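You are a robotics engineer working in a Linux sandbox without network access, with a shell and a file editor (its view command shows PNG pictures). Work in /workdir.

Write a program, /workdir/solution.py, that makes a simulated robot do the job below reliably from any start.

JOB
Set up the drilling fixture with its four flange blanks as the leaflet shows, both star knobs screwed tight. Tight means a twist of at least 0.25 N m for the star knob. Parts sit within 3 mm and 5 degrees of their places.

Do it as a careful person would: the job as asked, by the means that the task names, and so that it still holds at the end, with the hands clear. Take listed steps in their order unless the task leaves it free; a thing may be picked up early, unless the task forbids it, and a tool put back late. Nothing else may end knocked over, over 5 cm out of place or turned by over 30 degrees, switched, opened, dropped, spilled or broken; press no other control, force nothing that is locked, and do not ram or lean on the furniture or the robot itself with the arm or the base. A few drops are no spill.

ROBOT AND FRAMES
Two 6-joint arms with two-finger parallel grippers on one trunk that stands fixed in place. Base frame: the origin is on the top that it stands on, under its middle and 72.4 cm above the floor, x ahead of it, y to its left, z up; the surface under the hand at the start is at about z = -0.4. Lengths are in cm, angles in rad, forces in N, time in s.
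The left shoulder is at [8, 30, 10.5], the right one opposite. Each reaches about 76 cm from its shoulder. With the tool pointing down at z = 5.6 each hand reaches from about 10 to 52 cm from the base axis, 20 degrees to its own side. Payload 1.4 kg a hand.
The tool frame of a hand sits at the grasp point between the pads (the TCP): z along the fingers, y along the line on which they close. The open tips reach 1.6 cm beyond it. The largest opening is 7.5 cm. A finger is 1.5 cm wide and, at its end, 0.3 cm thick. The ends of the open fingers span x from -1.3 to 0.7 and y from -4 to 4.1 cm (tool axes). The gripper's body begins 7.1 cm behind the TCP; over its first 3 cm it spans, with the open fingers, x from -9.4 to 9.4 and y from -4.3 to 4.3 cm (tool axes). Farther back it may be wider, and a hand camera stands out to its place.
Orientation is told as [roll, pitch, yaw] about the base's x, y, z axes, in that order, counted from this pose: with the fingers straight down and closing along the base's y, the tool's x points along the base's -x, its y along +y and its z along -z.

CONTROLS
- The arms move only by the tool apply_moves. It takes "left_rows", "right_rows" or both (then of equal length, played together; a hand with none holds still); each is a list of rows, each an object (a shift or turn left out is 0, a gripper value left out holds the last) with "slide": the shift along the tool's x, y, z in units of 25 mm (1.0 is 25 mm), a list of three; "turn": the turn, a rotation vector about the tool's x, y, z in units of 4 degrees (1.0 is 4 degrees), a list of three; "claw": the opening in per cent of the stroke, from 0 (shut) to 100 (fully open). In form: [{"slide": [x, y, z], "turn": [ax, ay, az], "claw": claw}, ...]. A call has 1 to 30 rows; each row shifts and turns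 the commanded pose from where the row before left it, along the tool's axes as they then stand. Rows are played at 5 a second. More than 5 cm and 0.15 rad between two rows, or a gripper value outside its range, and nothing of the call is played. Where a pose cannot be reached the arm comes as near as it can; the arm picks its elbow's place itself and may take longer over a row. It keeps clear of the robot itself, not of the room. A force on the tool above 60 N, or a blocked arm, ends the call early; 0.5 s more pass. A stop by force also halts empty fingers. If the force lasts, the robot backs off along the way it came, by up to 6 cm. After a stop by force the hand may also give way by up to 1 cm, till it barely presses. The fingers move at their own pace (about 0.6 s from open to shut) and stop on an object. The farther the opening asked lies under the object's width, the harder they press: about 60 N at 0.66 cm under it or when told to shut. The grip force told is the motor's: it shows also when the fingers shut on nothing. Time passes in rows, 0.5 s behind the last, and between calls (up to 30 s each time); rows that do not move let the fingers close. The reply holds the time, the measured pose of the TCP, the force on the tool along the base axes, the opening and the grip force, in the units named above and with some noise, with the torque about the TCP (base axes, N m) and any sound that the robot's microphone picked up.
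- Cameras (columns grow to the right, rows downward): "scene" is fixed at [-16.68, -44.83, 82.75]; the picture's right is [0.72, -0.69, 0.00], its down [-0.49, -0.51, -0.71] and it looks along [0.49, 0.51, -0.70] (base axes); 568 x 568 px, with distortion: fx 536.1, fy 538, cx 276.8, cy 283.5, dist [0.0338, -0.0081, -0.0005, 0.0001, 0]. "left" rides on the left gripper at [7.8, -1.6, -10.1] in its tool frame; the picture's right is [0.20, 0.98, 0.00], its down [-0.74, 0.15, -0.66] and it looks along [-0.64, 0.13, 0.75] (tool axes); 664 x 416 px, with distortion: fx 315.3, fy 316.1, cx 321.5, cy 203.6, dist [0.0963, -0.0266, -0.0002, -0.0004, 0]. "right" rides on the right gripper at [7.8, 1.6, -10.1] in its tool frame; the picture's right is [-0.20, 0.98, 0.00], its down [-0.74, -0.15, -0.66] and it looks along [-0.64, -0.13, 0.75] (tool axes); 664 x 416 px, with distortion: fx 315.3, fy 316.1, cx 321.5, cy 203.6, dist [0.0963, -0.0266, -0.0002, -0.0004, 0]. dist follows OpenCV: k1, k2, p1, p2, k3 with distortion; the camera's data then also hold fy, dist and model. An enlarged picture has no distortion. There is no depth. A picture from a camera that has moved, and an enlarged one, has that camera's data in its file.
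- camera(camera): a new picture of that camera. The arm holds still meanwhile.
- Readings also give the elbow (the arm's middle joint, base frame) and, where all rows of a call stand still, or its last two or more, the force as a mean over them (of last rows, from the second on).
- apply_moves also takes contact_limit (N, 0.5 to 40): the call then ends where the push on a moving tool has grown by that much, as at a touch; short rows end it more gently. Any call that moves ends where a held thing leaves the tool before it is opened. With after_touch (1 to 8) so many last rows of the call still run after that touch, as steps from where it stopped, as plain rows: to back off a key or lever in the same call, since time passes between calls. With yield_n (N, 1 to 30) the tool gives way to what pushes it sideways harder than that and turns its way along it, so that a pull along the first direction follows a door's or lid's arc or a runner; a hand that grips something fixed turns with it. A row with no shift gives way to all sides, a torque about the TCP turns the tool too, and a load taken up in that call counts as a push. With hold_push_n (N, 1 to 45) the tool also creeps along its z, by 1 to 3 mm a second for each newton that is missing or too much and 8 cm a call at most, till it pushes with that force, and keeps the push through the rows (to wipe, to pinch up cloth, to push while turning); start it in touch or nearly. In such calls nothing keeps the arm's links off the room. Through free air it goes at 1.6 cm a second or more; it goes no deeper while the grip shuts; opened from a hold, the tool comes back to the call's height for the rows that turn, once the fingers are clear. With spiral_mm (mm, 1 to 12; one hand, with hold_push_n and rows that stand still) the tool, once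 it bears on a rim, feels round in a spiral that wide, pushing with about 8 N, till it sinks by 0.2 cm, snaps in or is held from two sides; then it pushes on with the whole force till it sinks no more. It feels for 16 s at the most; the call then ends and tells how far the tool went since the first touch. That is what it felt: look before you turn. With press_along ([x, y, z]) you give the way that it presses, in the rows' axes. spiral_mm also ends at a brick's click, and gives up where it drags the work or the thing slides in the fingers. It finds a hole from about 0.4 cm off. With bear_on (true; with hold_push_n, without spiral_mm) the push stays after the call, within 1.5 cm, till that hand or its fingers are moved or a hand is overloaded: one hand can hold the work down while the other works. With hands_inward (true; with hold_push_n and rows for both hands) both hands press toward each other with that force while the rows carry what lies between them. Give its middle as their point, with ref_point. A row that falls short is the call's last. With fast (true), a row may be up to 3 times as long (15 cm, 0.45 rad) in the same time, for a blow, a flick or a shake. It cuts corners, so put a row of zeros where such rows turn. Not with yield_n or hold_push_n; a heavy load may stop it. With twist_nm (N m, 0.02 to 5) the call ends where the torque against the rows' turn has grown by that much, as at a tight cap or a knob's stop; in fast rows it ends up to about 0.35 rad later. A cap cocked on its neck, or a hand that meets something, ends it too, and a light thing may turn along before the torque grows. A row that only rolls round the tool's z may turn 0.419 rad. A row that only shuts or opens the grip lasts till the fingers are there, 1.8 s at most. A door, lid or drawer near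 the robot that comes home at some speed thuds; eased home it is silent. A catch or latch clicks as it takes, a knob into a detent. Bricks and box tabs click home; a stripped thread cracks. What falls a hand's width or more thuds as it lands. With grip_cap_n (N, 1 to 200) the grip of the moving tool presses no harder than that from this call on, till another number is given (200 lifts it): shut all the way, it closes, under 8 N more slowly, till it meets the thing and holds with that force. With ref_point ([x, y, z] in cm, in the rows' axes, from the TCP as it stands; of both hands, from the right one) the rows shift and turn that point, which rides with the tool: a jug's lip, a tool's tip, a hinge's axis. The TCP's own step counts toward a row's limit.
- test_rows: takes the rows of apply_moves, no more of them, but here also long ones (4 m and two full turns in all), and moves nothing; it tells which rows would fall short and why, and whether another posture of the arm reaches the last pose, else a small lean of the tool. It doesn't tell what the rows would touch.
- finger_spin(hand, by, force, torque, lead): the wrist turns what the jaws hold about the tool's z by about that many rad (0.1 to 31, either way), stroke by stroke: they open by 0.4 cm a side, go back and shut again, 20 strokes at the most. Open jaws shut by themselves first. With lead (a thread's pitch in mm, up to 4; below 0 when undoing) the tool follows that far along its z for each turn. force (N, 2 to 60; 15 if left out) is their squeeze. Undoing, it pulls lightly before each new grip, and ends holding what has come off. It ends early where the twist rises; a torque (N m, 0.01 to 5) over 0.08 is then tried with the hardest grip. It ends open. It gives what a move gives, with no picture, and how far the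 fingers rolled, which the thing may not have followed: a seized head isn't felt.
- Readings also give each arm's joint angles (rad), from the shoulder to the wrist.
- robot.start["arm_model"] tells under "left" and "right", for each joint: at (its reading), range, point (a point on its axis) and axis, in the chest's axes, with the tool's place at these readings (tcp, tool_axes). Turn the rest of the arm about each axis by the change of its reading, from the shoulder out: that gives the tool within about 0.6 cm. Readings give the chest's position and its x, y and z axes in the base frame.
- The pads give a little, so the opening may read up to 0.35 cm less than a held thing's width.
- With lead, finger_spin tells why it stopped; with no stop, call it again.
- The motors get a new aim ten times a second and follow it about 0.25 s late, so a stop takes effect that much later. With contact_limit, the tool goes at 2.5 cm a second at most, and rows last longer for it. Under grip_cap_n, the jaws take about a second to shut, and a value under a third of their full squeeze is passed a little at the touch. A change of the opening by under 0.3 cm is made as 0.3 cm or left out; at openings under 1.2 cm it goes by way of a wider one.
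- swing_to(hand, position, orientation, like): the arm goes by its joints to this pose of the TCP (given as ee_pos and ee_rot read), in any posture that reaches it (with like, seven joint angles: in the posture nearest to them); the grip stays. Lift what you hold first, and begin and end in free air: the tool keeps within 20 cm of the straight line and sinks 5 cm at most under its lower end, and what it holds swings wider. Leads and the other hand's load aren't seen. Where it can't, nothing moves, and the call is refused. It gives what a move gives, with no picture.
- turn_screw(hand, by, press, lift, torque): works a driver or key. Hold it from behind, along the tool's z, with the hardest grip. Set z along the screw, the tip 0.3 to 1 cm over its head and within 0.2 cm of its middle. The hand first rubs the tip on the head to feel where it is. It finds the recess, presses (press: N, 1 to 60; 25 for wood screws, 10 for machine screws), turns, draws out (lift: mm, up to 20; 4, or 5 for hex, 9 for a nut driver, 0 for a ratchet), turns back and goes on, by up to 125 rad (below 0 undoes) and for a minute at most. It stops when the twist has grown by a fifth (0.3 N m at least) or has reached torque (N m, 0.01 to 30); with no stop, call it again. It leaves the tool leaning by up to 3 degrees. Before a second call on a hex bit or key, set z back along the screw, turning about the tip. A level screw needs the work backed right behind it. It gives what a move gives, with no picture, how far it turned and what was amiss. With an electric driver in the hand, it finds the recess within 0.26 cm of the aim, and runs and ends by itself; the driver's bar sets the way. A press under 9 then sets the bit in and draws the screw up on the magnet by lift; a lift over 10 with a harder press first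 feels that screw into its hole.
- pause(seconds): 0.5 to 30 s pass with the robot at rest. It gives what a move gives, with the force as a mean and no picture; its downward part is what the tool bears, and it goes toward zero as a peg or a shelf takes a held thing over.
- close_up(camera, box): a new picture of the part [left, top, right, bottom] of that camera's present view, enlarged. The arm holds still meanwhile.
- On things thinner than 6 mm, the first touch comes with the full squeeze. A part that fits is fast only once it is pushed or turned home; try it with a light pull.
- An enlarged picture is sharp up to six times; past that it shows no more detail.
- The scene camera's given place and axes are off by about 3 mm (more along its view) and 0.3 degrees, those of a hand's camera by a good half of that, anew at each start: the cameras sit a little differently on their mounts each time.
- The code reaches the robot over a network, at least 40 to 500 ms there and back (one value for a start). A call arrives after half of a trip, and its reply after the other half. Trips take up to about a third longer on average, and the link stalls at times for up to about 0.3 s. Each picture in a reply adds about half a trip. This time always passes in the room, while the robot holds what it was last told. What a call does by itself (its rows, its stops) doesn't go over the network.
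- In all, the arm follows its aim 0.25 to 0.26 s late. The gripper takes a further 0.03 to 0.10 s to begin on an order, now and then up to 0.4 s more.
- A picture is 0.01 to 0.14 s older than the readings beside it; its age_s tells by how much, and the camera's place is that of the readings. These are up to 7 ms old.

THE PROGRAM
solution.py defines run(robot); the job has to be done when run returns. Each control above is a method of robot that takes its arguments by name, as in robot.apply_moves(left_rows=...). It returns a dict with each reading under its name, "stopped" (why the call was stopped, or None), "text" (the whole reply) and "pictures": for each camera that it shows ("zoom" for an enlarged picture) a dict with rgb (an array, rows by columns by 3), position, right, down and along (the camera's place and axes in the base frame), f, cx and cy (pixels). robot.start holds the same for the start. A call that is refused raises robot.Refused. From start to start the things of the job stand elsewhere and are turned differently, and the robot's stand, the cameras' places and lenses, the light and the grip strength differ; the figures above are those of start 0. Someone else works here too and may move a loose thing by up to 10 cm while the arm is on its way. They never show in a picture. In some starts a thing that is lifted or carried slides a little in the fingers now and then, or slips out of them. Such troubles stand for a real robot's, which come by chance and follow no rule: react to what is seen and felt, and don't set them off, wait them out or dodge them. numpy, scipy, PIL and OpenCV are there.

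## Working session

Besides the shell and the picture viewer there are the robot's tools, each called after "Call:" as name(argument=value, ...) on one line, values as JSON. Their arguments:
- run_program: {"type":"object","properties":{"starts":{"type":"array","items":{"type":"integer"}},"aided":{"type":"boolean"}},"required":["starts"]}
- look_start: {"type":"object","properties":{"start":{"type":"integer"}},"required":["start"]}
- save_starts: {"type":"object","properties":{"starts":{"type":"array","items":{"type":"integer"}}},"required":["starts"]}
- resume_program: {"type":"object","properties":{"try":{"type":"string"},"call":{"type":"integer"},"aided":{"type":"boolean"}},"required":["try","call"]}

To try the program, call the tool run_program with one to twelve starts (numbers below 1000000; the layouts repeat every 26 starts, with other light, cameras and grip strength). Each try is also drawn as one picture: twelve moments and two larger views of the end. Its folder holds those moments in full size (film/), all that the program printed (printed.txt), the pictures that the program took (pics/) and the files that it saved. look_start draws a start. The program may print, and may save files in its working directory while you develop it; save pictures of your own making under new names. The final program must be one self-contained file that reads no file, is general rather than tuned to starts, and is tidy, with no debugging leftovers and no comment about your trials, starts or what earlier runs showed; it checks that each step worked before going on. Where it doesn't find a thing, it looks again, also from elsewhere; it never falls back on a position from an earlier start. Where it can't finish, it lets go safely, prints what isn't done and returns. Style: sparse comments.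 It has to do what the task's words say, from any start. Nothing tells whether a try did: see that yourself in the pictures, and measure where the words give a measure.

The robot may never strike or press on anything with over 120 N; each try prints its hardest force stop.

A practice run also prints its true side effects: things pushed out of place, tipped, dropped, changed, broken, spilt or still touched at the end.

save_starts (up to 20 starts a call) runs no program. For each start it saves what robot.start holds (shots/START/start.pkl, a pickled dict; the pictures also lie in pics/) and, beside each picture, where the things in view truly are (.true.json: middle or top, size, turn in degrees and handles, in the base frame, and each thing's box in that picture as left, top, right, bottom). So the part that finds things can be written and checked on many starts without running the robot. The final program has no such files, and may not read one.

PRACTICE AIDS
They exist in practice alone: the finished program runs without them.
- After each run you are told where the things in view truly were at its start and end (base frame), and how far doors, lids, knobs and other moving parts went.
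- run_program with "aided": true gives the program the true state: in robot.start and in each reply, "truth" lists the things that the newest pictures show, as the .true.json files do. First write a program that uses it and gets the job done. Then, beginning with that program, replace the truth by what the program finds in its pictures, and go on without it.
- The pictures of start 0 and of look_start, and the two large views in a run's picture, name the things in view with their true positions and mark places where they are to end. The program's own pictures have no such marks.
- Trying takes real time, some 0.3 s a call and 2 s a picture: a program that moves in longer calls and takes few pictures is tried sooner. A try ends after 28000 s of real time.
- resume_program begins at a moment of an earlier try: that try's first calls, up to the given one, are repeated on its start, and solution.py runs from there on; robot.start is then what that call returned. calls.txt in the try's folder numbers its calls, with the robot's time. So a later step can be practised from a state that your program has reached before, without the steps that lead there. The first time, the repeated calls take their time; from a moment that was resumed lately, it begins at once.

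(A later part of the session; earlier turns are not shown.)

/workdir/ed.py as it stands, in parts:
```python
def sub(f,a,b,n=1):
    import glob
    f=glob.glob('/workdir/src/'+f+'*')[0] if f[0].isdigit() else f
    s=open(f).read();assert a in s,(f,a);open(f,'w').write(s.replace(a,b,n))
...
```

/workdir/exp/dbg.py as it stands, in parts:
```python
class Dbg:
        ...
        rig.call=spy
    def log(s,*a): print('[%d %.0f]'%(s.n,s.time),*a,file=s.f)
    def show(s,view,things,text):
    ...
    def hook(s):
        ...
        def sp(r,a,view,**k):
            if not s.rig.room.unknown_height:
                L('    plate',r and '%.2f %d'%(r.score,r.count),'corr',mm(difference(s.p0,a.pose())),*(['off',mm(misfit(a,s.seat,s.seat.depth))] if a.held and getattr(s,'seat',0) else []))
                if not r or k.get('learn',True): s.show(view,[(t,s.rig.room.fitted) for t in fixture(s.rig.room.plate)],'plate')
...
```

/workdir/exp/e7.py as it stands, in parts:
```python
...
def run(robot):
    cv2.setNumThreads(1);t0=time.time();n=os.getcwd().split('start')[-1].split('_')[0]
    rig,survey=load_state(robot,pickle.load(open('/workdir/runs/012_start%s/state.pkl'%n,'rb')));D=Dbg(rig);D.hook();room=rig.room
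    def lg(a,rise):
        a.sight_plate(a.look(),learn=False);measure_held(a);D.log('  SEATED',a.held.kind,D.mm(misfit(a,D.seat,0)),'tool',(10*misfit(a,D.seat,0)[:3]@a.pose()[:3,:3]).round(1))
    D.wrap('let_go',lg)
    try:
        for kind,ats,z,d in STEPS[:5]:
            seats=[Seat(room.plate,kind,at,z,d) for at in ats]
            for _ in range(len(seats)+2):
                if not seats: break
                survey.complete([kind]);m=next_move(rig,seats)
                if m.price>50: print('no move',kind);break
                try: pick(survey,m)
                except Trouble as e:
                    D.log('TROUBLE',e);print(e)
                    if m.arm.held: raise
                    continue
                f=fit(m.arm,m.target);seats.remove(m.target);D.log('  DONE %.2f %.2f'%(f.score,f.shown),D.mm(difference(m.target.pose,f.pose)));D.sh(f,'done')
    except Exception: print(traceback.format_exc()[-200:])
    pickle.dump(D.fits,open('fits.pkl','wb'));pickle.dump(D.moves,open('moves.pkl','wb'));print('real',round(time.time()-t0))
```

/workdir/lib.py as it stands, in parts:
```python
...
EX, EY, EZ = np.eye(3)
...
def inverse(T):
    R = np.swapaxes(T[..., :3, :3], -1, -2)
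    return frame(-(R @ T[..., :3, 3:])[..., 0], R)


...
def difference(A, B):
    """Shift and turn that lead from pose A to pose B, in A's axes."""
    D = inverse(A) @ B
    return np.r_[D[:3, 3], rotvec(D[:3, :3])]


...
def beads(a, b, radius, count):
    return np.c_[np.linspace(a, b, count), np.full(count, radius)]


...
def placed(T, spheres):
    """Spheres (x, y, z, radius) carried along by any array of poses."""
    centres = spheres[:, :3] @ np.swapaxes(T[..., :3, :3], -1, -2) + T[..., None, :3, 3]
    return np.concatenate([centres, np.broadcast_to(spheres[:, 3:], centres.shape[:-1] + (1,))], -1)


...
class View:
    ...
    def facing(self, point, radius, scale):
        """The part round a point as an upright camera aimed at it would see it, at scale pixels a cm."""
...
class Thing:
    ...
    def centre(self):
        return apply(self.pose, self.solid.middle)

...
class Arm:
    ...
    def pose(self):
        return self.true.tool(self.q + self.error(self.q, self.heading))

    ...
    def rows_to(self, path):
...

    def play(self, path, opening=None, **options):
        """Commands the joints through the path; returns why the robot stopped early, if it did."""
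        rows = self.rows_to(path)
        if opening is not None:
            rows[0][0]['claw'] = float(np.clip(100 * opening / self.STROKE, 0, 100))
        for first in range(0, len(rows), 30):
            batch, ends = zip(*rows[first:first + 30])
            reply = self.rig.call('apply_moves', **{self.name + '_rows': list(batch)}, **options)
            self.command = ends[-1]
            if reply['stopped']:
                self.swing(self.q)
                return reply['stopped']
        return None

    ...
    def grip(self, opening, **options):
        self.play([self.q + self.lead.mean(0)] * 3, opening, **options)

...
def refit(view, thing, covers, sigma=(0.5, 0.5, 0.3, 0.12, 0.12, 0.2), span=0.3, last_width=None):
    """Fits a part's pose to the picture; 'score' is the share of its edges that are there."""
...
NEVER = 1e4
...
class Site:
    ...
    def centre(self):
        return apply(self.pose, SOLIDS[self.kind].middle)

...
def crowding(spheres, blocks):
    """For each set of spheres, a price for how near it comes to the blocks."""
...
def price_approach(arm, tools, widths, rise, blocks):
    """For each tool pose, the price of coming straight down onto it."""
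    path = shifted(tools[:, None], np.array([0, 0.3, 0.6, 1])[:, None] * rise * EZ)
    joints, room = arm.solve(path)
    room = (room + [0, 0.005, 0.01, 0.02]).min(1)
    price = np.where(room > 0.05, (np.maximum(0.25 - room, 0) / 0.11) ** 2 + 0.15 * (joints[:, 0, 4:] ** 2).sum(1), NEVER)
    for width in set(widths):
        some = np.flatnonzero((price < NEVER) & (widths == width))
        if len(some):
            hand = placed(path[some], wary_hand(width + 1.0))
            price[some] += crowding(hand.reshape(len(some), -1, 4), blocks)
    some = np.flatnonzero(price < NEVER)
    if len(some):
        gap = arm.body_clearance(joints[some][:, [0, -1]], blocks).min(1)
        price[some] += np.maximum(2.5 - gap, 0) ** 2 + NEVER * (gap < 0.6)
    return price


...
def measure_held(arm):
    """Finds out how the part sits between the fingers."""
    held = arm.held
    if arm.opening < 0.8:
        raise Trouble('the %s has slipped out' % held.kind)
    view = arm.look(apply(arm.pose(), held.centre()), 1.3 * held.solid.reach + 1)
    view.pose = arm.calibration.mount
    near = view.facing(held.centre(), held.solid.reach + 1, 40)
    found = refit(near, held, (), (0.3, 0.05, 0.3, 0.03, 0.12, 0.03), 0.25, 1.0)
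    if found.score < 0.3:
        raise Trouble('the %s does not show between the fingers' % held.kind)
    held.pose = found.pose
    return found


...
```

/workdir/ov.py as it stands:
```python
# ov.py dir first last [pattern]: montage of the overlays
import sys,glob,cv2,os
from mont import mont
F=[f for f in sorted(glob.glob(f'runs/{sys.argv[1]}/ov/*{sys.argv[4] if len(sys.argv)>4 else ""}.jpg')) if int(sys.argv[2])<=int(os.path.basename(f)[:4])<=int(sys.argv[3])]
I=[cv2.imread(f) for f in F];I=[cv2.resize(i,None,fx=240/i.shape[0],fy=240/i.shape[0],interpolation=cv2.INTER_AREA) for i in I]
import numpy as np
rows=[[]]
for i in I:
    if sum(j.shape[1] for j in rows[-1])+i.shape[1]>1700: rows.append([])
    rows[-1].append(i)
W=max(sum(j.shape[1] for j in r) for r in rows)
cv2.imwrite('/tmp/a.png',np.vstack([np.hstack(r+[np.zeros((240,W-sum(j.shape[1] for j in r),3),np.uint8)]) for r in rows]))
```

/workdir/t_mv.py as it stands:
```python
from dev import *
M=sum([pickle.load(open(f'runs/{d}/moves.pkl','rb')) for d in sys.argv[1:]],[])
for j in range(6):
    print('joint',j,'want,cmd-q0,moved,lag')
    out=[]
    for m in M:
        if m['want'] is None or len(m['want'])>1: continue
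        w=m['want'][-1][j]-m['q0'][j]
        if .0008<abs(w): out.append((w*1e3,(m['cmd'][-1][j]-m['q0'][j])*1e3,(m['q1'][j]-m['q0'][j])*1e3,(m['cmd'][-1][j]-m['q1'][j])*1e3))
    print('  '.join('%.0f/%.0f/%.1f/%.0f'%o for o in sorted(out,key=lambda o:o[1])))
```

```bash
cd /workdir && cat > /tmp/p.py <<'E'
import sys;sys.path.insert(0,'/workdir')
from ed import *
sub('60',"""    def play(self, path, opening=None, **options):""","""    def play(self, path, opening=None, still=3, **options):""")
sub('60',"rows = self.rows_to(path)","rows = self.rows_to([*path] + [path[-1]] * still)")
sub('60',"self.play([self.q + self.lead.mean(0)] * 3, opening, **options)","self.play([self.q + self.lead.mean(0)], opening, **options)")
sub('80',"""            price[some] += crowding(hand.reshape(len(some), -1, 4), blocks)
    some = np.flatnonzero(price < NEVER)
    if len(some):
""","""            price[some] += crowding(hand.reshape(len(some), -1, 4), blocks)
    some = np.flatnonzero(price < NEVER)
    if len(some):
        sight = beads(*np.outer([0.25, 0.8], arm.calibration.mount[:3, 3] - EZ) + EZ, 0.7, 6)
        price[some] += np.minimum(crowding(placed(path[some], sight).reshape(len(some), -1, 4), blocks), 2.5)
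""")
sub('85',"""    view.pose = arm.calibration.mount
    near = view.facing(held.centre(), held.solid.reach + 1, 40)
    found = refit(near, held, (),""","""    view.pose = arm.calibration.mount
    near = view.facing(held.centre(), held.solid.reach + 1, 40)
    covers = [Thing(t.kind, inverse(arm.pose()) @ t.pose, t.solid) for t in arm.room.furniture if t.kind == 'stud']
    found = refit(near, held, covers,""")
sub('/workdir/exp/dbg.py',"""                L('    plate',r and '%.2f %d'%(r.score,r.count),'corr',mm(difference(s.p0,a.pose())),""","""                L('    plate',r and '%.2f %d'%(r.score,r.count),'corr',mm(difference(s.p0,a.pose()))[:3],""")
sub('/workdir/exp/dbg.py',"    def log(s,*a): print('[%d %.0f]'%(s.n,s.time),*a,file=s.f)","    def log(s,*a): print(s.n,'%.0fs'%s.time,*[' '.join(str(x).replace('[',' ').replace(']',';').split()) if isinstance(x,np.ndarray) else x for x in a],file=s.f)")
E
python /tmp/p.py; python build.py exp/state.py exp/dbg.py exp/e7.py
```

```text
(no output)
```

Call:
resume_program(try="012_start0", call=41, aided=true)

```text
start 0: the program ran to its end; ended at 513 s after 333 calls; force stops 0; side effects: fx spring1 is still touched; picture: runs/016_start0/film.png
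truly, at the start (base frame, cm): locating pin middle [50.4, 10.5, 1.4], turned 160.0 degrees; flange blank middle [11.5, -0.6, 0.7], turned 161.0 degrees; locating pin middle [30.3, 31.0, 1.4], turned -128.0 degrees; flange blank middle [28.1, -28.5, 0.7], turned 54.0 degrees; locating pin middle [36.5, 26.2, 1.4], turned -31.0 degrees; flange blank middle [14.0, 18.2, 0.7], turned 75.0 degrees; locating pin middle [14.1, 35.1, 1.4], turned 143.0 degrees; flange blank middle [25.5, -12.8, 0.7], turned -48.0 degrees; tooling ball middle [44.4, 55.7, 2.2], turned 151.0 degrees; brass setting puck middle [46.8, -4.1, 1.5], turned -139.0 degrees; lift spring middle [43.8, 25.1, 1.1], turned -43.0 degrees; bridge clamp middle [45.1, -29.0, 0.5], turned 86.0 degrees; thick washer middle [57.3, 35.8, 0.0], turned -159.0 degrees; lift spring middle [27.1, 38.0, 1.1], turned 179.0 degrees; bridge clamp middle [7.8, -10.9, 0.5], turned 112.0 degrees; thick washer middle [19.0, 24.2, 0.0], turned 125.0 degrees
truly, at the end (base frame, cm): locating pin middle [31.7, 18.1, 2.2], turned 160.0 degrees; flange blank middle [11.5, -0.6, 0.7], turned 161.0 degrees; locating pin middle [40.5, 16.2, 2.2], turned -112.0 degrees; flange blank middle [28.1, -28.5, 0.7], turned 54.0 degrees; locating pin middle [28.7, 4.5, 2.2], turned 13.0 degrees; flange blank middle [14.0, 18.2, 0.7], turned 75.0 degrees; locating pin middle [17.4, 39.1, 1.2], turned 140.0 degrees; flange blank middle [25.5, -12.8, 0.7], turned -48.0 degrees; tooling ball middle [40.1, 53.4, 0.7], turned 114.0 degrees; brass setting puck middle [45.4, -2.2, 0.9], turned -145.0 degrees; lift spring middle [43.8, 25.1, 1.1], turned -43.0 degrees; bridge clamp middle [45.1, -29.0, 0.5], turned 86.0 degrees; thick washer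 middle [57.3, 35.8, 0.0], turned -159.0 degrees; lift spring middle [40.5, 17.1, 12.5], turned -113.0 degrees; bridge clamp middle [7.8, -10.9, 0.5], turned 112.0 degrees; thick washer middle [19.0, 24.2, 0.0], turned 125.0 degrees
the left arm fell short: stopped in row 12 (left hand): the arm was blocked (arm near the robot's body); the commanded pose is now the measured one
the fingers missed the pin
the pin is not where it was
the fingers missed the ball
the ball is not where it was
no move ball
the fingers missed the puck
the fingers missed the puck
the puck lies otherwise than planned for
the fingers missed the spring
on.py", line 1894, in g
    r=f(*a,**k)
  File "solution.py", line 1802, in engage
    raise Trouble('the %s does not find its seat' % seat.kind)
<run_path>.Trouble: the spring does not find its seat

real 509
```

```bash
cd /workdir && grep -v "    plate" runs/016_start0/log.txt | cut -c1-130 | head -112; python t_mv.py 016_start0
```

```text
0 0s PICK pin left 29.6 31.2 1.3; lean 7 w 3.1 price 1.9 -> -7. 4.5 0.5;
2 101s   spot pin 0.84 1.00 moved -0.1 0.19 -0.2 ; tilt 1 low -0.02
4 103s   spot pin 0.83 1.00 moved 0.06 0. 0.01; tilt 1 low -0.02
5 106s   settle 0.2 -0.1 -0.1 0.1 -0. 0.1;
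8 109s   held 0.62 0.75 change -0.1 0.3 -0.2 -0.3 0.6 0. ; vs plan -0.5 0.3 -0.4; open 3.1
11 112s   held 0.64 0.74 change 0. 0.1 -0.1 -0.1 -0.1 0. ; vs plan -0.5 0.4 -0.5; open 3.1
20 122s   lowered 0.97 0.5 0.3 2.5 -0.2 -0.9 -0. ; F [-1.8, 0.6, 0.7]
21 124s   lowered 0.65 0.8 0.6 7.2 -0.4 -1.4 0. ; F [-1.3, 0.8, -0.3]
24 125s   held 0.51 0.72 change 0.4 -0.2 -0.5 0.1 0.1 -0. ; vs plan -0.1 0.2 -1. ; open 3.1
24 125s   SEATED pin 0.3 -0.1 -1. 0.1 -0.3 0. ; tool -0.2 -0.2 1. ;
28 129s   DONE 0.78 1.00 -0.2 0.2 0.1 -0.1 0. 0. ;
28 129s PICK pin left 49.7 10.7 1.2; lean 15 w 3.1 price 2.0 -> -7. -4.5 0.5;
30 134s   spot pin 0.82 1.00 moved 0.03 0.02 -0.16; tilt 1 low -0.09
32 137s   spot pin 0.76 1.00 moved 0.01 0.04 0.09; tilt 0 low 0.00
36 144s   settle -0.8 0.5 -1.3 -0.1 -0.1 -0.2;
39 148s   held 0.74 0.80 change -0. 0.1 0.2 0.3 0.3 -0.1; vs plan 1.1 0.1 1.8; open 3.1
42 151s   held 0.63 0.79 change 0.2 0.1 -0.2 -0.3 0.1 0.1; vs plan 1.3 0.1 1.6; open 3.1
55 164s   lowered 1.02 0.8 -0.1 6.7 -0.5 -0.9 -0. ; F [0.0, 0.4, 0.1]
58 166s   held 0.61 0.80 change 0. -0.1 -0.1 0.2 -0.1 -0.1; vs plan 1.3 0.1 1.5; open 3.1
58 166s   SEATED pin 0.4 -0.1 -0.2 0.1 0. -0. ; tool -0.4 0. 0.3;
62 170s   DONE 0.78 1.00 -0.1 0. -0.1 -0.1 0. -0. ;
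62 170s PICK pin left 35.8 26.3 1.3; lean 15 w 3.1 price 2.3 -> 7. -4.5 0.5;
64 174s   spot pin 0.77 0.61 moved 0.07 0.13 -0.2 ; tilt 1 low -0.00
66 177s   spot pin 0.75 0.60 moved -0.02 -0. -0.03; tilt 1 low -0.03
67 179s   settle -0.3 0.3 -0.1 -0.2 -0.1 0.1;
70 182s   held 0.55 0.76 change 0.1 0. -0.7 0.1 0.5 -0. ; vs plan 0.6 0. -0.4; open 3.1
73 187s   held 0.65 0.76 change -0.1 0.1 -0. 0. -0.1 -0. ; vs plan 0.6 0.1 -0.4; open 3.1
88 201s   lowered 0.93 0.9 -0.9 4.7 -1.1 -1. -0. ; F [-0.7, 1.3, -0.3]
91 203s   held 0.59 0.76 change -0.2 -0.1 0.1 0.2 -0.4 -0.1; vs plan 0.3 -0. -0.2; open 3.1
91 203s   SEATED pin 0.3 -0.5 -0.3 0.2 0.1 0. ; tool -0.4 -0.4 0.4;
95 207s   DONE 0.77 1.00 -0.3 0.5 0. 0. 0.1 -0. ;
95 207s PICK pin left 13.5 35.5 1.3; lean -23 w 3.1 price 5.4 -> 7. 4.5 0.5;
96 211s STOP stopped in row 12 (left hand): the arm was blocked (arm near the robot's body); the commanded pose is now the measure
97 212s TROUBLE the left arm fell short: stopped in row 12 (left hand): the arm was blocked (arm near the robot's body); the comma
97 212s PICK pin left 13.5 35.5 1.3; lean -23 w 3.1 price 5.4 -> 7. 4.5 0.5;
99 213s   spot pin 0.84 1.00 moved 0.12 -0.05 -0.09; tilt 1 low 0.01
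101 216s   spot pin 0.85 1.00 moved -0.07 -0.02 0.01; tilt 1 low 0.03
105 222s   settle -11.1 2.4 -3.2 -1.3 -2.1 -2.8;
108 227s TROUBLE the fingers missed the pin
108 227s PICK pin left 13.6 35.4 1.2; lean -23 w 3.1 price 5.3 -> 7. 4.5 0.5;
111 229s TROUBLE the pin is not where it was
111 229s PICK ball left 43.8 56.1 1.8; lean 15 w 2.2 price 1.8 -> 0. -4.5 1.2;
113 236s   spot ball 0.77 0.86 moved -0.14 -0.09 -0.14; tilt 1 low -0.20
115 239s   spot ball 0.75 1.00 moved 0.11 -0.15 0. ; tilt 1 low -0.20
119 247s   settle -12.8 -2.2 -21.3 1. -3.4 -2.3;
122 252s TROUBLE the fingers missed the ball
122 252s PICK ball left 43.8 55.9 1.7; lean 15 w 2.2 price 1.8 -> 0. -4.5 1.2;
125 253s TROUBLE the ball is not where it was
131 275s PICK puck right 46.2 -3.9 1.2; lean 22 w 2.6 price 0.7 -> 0. 4.5 0.6;
135 290s   spot puck 0.84 1.00 moved -0.01 -0. -0.09; tilt 0 low -0.16
137 292s   spot puck 0.84 1.00 moved -0.02 -0.03 -0.04; tilt 1 low -0.21
141 300s   settle -8.7 8.2 -14.7 -0.2 -2.2 -0.3;
144 304s TROUBLE the fingers missed the puck
144 304s PICK puck right 46.2 -3.9 1. ; lean 22 w 2.6 price 0.7 -> 0. 4.5 0.6;
146 306s   spot puck 0.85 1.00 moved 0.15 -0.11 0.05; tilt 0 low -0.15
148 309s   spot puck 0.84 1.00 moved -0.04 -0.05 -0.06; tilt 1 low -0.21
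152 316s   settle -6.6 8.3 -10.4 -0.3 -1.6 -0.8;
155 321s TROUBLE the fingers missed the puck
155 321s PICK puck right 46.3 -4.1 1. ; lean 22 w 2.6 price 0.7 -> 0. 4.5 0.6;
157 323s   spot puck 0.52 0.91 moved -1.73 1.54 -0.81; tilt 93 low -0.43
157 323s TROUBLE the puck lies otherwise than planned for
157 323s PICK spring left 43.1 25.4 0.9; lean 7 w 1.8 price 0.4 -> -7. 0. 1.5;
161 335s   spot spring 0.79 1.00 moved -0.02 0.09 -0.2 ; tilt 1 low -0.16
163 338s   spot spring 0.68 1.00 moved -0.04 0.13 0.12; tilt 0 low -0.03
167 346s   settle -22.1 1.3 -14.5 -0.2 -3.9 -1.8;
170 351s TROUBLE the fingers missed the spring
170 351s PICK spring left 26.4 38.4 1. ; lean 7 w 1.8 price 0.4 -> -7. 0. 1.5;
172 354s   spot spring 0.83 1.00 moved -0.1 0.09 -0.04; tilt 0 low 0.10
174 357s   spot spring 0.66 0.96 moved 0.03 -0.13 0.02; tilt 1 low 0.11
178 363s   settle -2.2 -6. -1.4 0.5 -0.8 -3. ;
181 367s   held 0.48 0.74 change -1.5 0.3 -0.1 -0.6 -3.9 0.1; vs plan 7.6 0.3 1.7; open 1.73
184 370s   held 0.48 0.73 change 0.1 -0. -0.2 -0. 0.1 0. ; vs plan 7.7 0.3 1.4; open 1.73
211 395s   lowered 2.17 -27. 1.6 -3.5 -0.5 1.8 0. ; F [-4.8, 1.5, -2.6]
212 397s   lowered 1.25 -42.5 0.5 -2.1 -1.3 2.8 0. ; F [-3.4, 1.0, -1.5]
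214 398s   held 0.60 0.72 change -0.5 0. 1.1 1.2 -1.5 -0.1; vs plan 7.2 0.3 2.5; open 1.73
241 424s   lowered 2.21 -25.3 1.8 -5.4 -0.7 1.8 0. ; F [-3.9, 1.9, -1.9]
242 426s   lowered 1.44 -40.7 0.7 -3.8 -1.3 2.7 -0. ; F [-4.5, 1.8, -2.3]
244 427s   held 0.62 0.73 change 0.1 -0.1 -0.3 0.4 -0.4 -0. ; vs plan 7.3 0.2 2.2; open 1.73
271 452s   lowered 2.41 -24.8 1.9 -7.2 -0.6 1.8 -0. ; F [-3.4, 0.7, -0.8]
272 454s   lowered 1.62 -39.3 1.1 -2.3 -1.3 2. -0. ; F [-5.4, 0.4, -2.3]
274 456s   held 0.63 0.72 change 0.4 -0. -0.8 0.3 -0.4 -0. ; vs plan 7.7 0.1 1.4; open 1.73
301 481s   lowered 1.90 -24. 0.7 -3.1 -0.5 1.8 -0. ; F [-4.3, 1.4, -2.6]
302 483s   lowered 1.21 -34.8 1.1 -0.2 -1.1 2. -0. ; F [-5.5, 0.5, -2.0]
304 485s   held 0.65 0.74 change -0.2 -0.2 0.4 0.3 -0. -0. ; vs plan 7.5 -0. 1.8; open 1.73
331 510s   lowered 1.83 -19.7 1.1 -2.6 -0.8 -0. -0. ; F [-4.9, 0.9, -2.0]
332 512s   lowered 1.16 -31.4 1.2 0.5 -1.2 0.2 -0. ; F [-4.5, 0.4, -1.7]
joint 0 want,cmd-q0,moved,lag
-22/-36/-4.2/-32  -23/-35/-1.6/-33  -18/-33/-0.1/-33  -18/-33/0.1/-33  -18/-33/0.1/-33  -17/-33/-0.2/-33  -13/-28/-7.2/-21  -12/-25/-12.2/-12  -14/-24/-0.9/-23  -7/-22/-7.8/-14  -8/-22/-5.6/-17  -6/-22/-0.6/-21  -5/-21/-5.1/-16  -5/-20/-5.7/-14  -5/-20/-2.9/-17  -4/-19/-4.4/-15  -5/-19/-1.7/-17  -3/-18/-1.6/-17  -3/-18/-6.0/-12  -3/-18/-4.5/-13  -1/-16/-2.1/-14  -1/-15/-5.2/-10  -3/-15/-3.6/-11  -1/-13/-3.8/-9  -1/-13/-0.6/-12  -3/-9/-2.4/-7  2/7/3.3/4  8/13/9.1/4  10/17/14.4/3  5/17/19.1/-2  2/18/17.6/-0  9/25/0.0/25  10/25/0.6/25  11/27/1.2/25  19/35/-0.6/35  20/35/0.0/35  23/36/3.7/32
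joint 1 want,cmd-q0,moved,lag
-36/-51/-28.3/-23  -29/-45/-30.7/-15  -29/-44/-30.7/-14  -21/-42/-20.7/-21  -25/-41/-28.9/-12  -26/-41/-22.8/-18  -27/-39/-27.5/-11  -27/-38/-26.2/-12  -22/-37/-15.9/-21  -21/-36/-22.9/-13  -19/-36/-19.0/-17  -20/-36/-21.3/-15  -20/-32/-20.5/-12  -3/-31/0.0/-31  -17/-30/-13.6/-16  -3/-28/-0.0/-28  -11/-28/-16.3/-11  -15/-27/-20.5/-6  -16/-27/-13.4/-13  -12/-26/-17.2/-9  -4/-26/-0.2/-26  -7/-26/-1.6/-24  -11/-24/-11.8/-12  5/22/8.5/13  8/23/8.3/15  3/26/1.3/25  2/28/4.0/24  4/28/8.1/20  7/30/5.7/24  4/30/9.5/21  2/31/7.1/24  4/33/10.5/23  4/38/1.0/37  3/38/1.6/36  21/44/10.4/34  9/44/0.0/44  9/45/-0.2/45  10/45/0.3/44  24/49/18.8/30  26/51/29.3/22  27/55/29.1/26  31/55/27.7/28  29/56/24.4/31  30/58/27.8/30  31/58/34.2/24  31/58/30.8/27  27/62/-0.0/62  27/62/1.6/60  31/63/44.9/18  29/64/2.1/62  38/68/1.4/67  42/69/3.9/65  37/72/1.3/71  52/75/-0.4/76  52/81/7.4/74  61/82/9.3/73
joint 2 want,cmd-q0,moved,lag
-41/-53/-123.3/70  -42/-51/-121.3/70  -41/-48/-123.2/75  -39/-42/-93.1/51  -39/-42/-103.1/61  -5/-25/-12.1/-13  -4/-22/-6.6/-15  -4/-21/-18.2/-3  -6/-19/-1.5/-17  -4/-19/0.1/-19  -3/-15/-6.3/-9  3/17/1.9/15  4/18/1.2/17  3/19/-0.1/19  17/30/18.7/12  20/34/24.6/10  3/35/5.1/29  20/35/22.9/12  7/38/10.7/28  20/44/1.9/42  23/44/2.9/41  18/45/0.0/45  42/55/39.1/16  33/66/0.1/66  34/67/1.8/65  43/76/-0.4/76  43/76/-0.6/77  44/77/0.2/77  44/77/-0.9/78  44/77/-0.1/77  44/77/0.2/77  45/78/0.2/78  45/78/13.4/65  45/78/0.7/78  45/78/5.0/73  46/79/-0.4/79  46/79/0.1/79  46/79/10.7/69  46/79/2.0/77  46/79/9.4/70  47/80/2.7/77  48/81/0.3/80  48/81/-0.1/81  48/81/-0.2/81  49/82/-0.2/82  49/82/3.1/79  49/82/-1.2/83  49/82/12.3/70  49/82/4.0/78  50/83/9.2/73  50/83/9.3/73  50/83/0.6/82  50/83/0.2/83  50/83/-0.0/83  52/85/10.7/74  52/85/8.5/77  54/87/9.9/77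  54/87/10.1/77  54/87/-0.0/87  57/90/6.8/83  59/92/15.4/76  59/92/18.2/74  60/93/20.3/73  63/96/28.5/68  67/100/16.0/84  70/103/20.6/82  71/104/25.9/78  74/107/5.3/101  74/107/31.3/76  74/107/0.4/107  74/107/29.6/78  75/108/1.2/107  76/109/32.8/76  76/109/29.6/79  77/110/27.4/83  78/111/21.1/89
joint 3 want,cmd-q0,moved,lag
-50/-63/-41.9/-21  -45/-61/-45.3/-16  -32/-48/-32.2/-15  -25/-39/-26.5/-13  -33/-38/-31.5/-6  -32/-35/-31.5/-3  -30/-32/-33.0/1  -27/-29/-27.6/-2  -6/-29/-1.8/-27  -4/-29/-3.5/-25  -26/-28/-32.6/4  -25/-28/-32.6/5  -3/-26/-12.4/-14  -24/-26/-24.9/-1  -8/-26/-5.0/-21  -10/-25/-1.6/-23  -4/-25/-0.4/-24  -12/-25/-2.7/-22  -3/-24/-8.5/-16  -21/-24/-26.7/3  -7/-24/-3.7/-20  -3/-23/-1.9/-21  -3/-22/-0.0/-22  -4/-22/0.0/-22  -17/-19/-20.3/1  -3/-19/0.8/-20  -16/-19/-24.5/6  -12/-17/-19.2/2  -3/-17/-10.3/-6  -13/-16/-25.1/9  -5/-16/-18.6/3  -8/-14/-10.5/-3  -11/-14/-21.3/8  -3/-11/-16.0/5  -2/-7/-1.6/-6  -1/-7/-2.8/-4  -4/-6/-5.4/-1  -3/-5/-5.2/0  -2/-5/-11.7/7  -2/-5/-1.4/-3  -1/-4/-5.5/1  -1/-3/-1.3/-1  4/19/5.4/13  7/21/0.7/20  8/24/12.2/11  7/25/8.0/17  3/26/-0.3/26  1/27/0.5/26  2/28/1.3/26  2/28/1.5/26  5/28/0.8/27  2/28/-0.3/29  7/29/1.6/27  4/29/0.2/29  2/30/1.8/28  3/31/1.1/30  3/31/0.4/31  6/31/6.9/24  4/32/7.1/25  9/33/3.9/29  5/33/5.3/28  5/33/0.3/33  7/33/2.9/30  6/33/3.7/30  6/35/5.0/29  7/35/-0.3/35  7/35/0.0/35  7/35/9.6/26  7/36/1.1/35  7/36/0.5/35  8/36/12.3/24  11/37/2.2/35  9/38/-0.1/38  11/38/15.3/23  14/43/10.8/32  14/43/7.5/36  29/44/0.2/44  28/50/0.1/50  28/55/0.0/55  34/61/34.7/26  32/61/26.1/35  39/63/48.0/15  34/63/28.9/34  39/63/58.2/5  37/63/47.4/16  36/64/33.3/30  39/65/58.1/7  36/65/38.7/26  37/65/49.5/16  37/65/33.4/32  39/66/45.6/20  38/66/35.0/31  38/67/50.3/17  44/71/47.2/24
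joint 4 want,cmd-q0,moved,lag
-45/-76/-20.5/-55  -33/-64/-12.4/-51  -28/-59/-6.0/-53  -27/-58/-7.2/-51  -23/-54/-4.4/-49  -23/-53/-0.3/-53  -21/-51/-5.9/-46  -18/-49/-1.3/-48  -18/-49/-1.9/-47  -18/-49/-1.2/-47  -17/-48/-1.9/-46  -16/-47/-0.0/-47  -16/-47/-1.3/-46  -16/-47/-6.8/-40  -15/-46/-2.4/-44  -15/-46/1.2/-47  -15/-46/-2.6/-43  -15/-45/-1.8/-44  -15/-45/-0.5/-45  -15/-45/0.7/-46  -14/-45/0.0/-45  -14/-45/0.2/-45  -14/-45/-1.0/-44  -13/-44/-0.3/-44  -13/-44/-1.2/-43  -13/-44/-0.1/-44  -12/-43/0.3/-43  -12/-43/0.4/-43  -16/-42/-4.4/-38  -11/-42/0.3/-42  -11/-42/-0.4/-41  -10/-41/-0.3/-41  -10/-41/-0.6/-40  -10/-40/-0.2/-40  -9/-40/0.3/-40  -9/-40/-2.1/-38  -9/-40/-4.0/-36  -9/-40/-0.2/-39  -8/-39/-0.4/-39  -8/-39/0.5/-39  -8/-39/0.0/-39  -8/-39/0.3/-39  -8/-39/0.6/-39  -8/-38/-0.4/-38  -8/-38/0.9/-39  -7/-38/-0.4/-38  -7/-38/1.6/-40  -7/-38/2.1/-40  -7/-37/0.5/-38  -7/-37/0.5/-38  -6/-37/0.8/-38  -19/-37/-3.1/-34  -6/-37/0.7/-37  -16/-37/0.1/-37  -5/-36/-0.4/-36  -4/-35/-0.1/-35  -4/-35/0.2/-35  -4/-34/0.6/-35  -3/-34/-0.2/-34  -3/-34/-0.1/-34  -2/-33/0.5/-33  -7/-23/-5.9/-17  6/21/6.3/15  6/25/-0.3/26  6/30/0.3/30  2/33/57.6/-25  6/33/0.0/33  7/38/0.0/38  11/41/3.4/38  14/45/3.5/41  21/52/-0.2/52  22/52/-0.6/53  22/53/0.8/52
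joint 5 want,cmd-q0,moved,lag
-64/-88/-0.6/-87  -63/-87/-1.3/-86  -62/-86/0.0/-86  -59/-83/0.0/-83  -58/-82/-17.6/-64  -57/-82/-21.0/-61  -57/-81/-18.6/-62  -59/-80/-0.4/-80  -52/-76/-15.4/-60  -59/-74/0.5/-75  -49/-73/-14.0/-59  -46/-70/-6.9/-63  -45/-69/-13.5/-55  -42/-66/-4.0/-63  -41/-65/-11.6/-54  -39/-63/-2.9/-61  -36/-60/-3.5/-57  -35/-59/-0.1/-59  -33/-57/2.0/-59  -24/-48/-2.1/-46  -22/-46/-0.2/-46  -21/-46/1.0/-47  -18/-42/0.2/-42  -16/-41/5.2/-46  -10/-35/2.1/-37  -10/-35/1.8/-36  -9/-33/6.6/-40  -8/-33/4.3/-37  -8/-32/1.1/-34  -8/-32/6.8/-39  -8/-32/9.2/-42  -7/-32/10.4/-42  -7/-32/3.2/-35  -7/-31/8.7/-40  -7/-31/9.0/-40  -7/-31/6.8/-38  -6/-31/10.6/-41  -6/-30/5.8/-36  -5/-29/9.2/-38  -5/-29/10.0/-39  -5/-29/10.1/-39  -5/-29/8.8/-38  -4/-28/9.4/-38  -4/-28/8.5/-37  -4/-28/11.7/-40  -3/-27/7.1/-35  -3/-27/5.9/-33  -3/-27/10.3/-37  -2/-26/9.2/-36  -2/-26/7.9/-34  -2/-26/9.0/-35  -2/-26/10.1/-36  -2/-26/10.3/-36  -1/-26/5.4/-31  -1/-25/2.6/-28  -8/-19/-10.0/-9  -4/-16/-8.5/-7  -1/-13/-1.3/-12  -1/-13/0.6/-13  -1/-12/-3.1/-9  -1/-11/1.2/-12  -1/-9/-0.8/-8  1/2/35.6/-34  1/3/40.3/-37  2/4/35.1/-31  3/5/35.8/-31  3/6/47.1/-42  4/6/46.0/-40  4/6/41.5/-36  4/6/47.0/-41  5/7/40.3/-33  5/8/37.7/-30  1/13/-0.2/13  1/14/0.6/13  4/16/3.7/13  15/17/49.7/-33  31/42/30.7/11
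```

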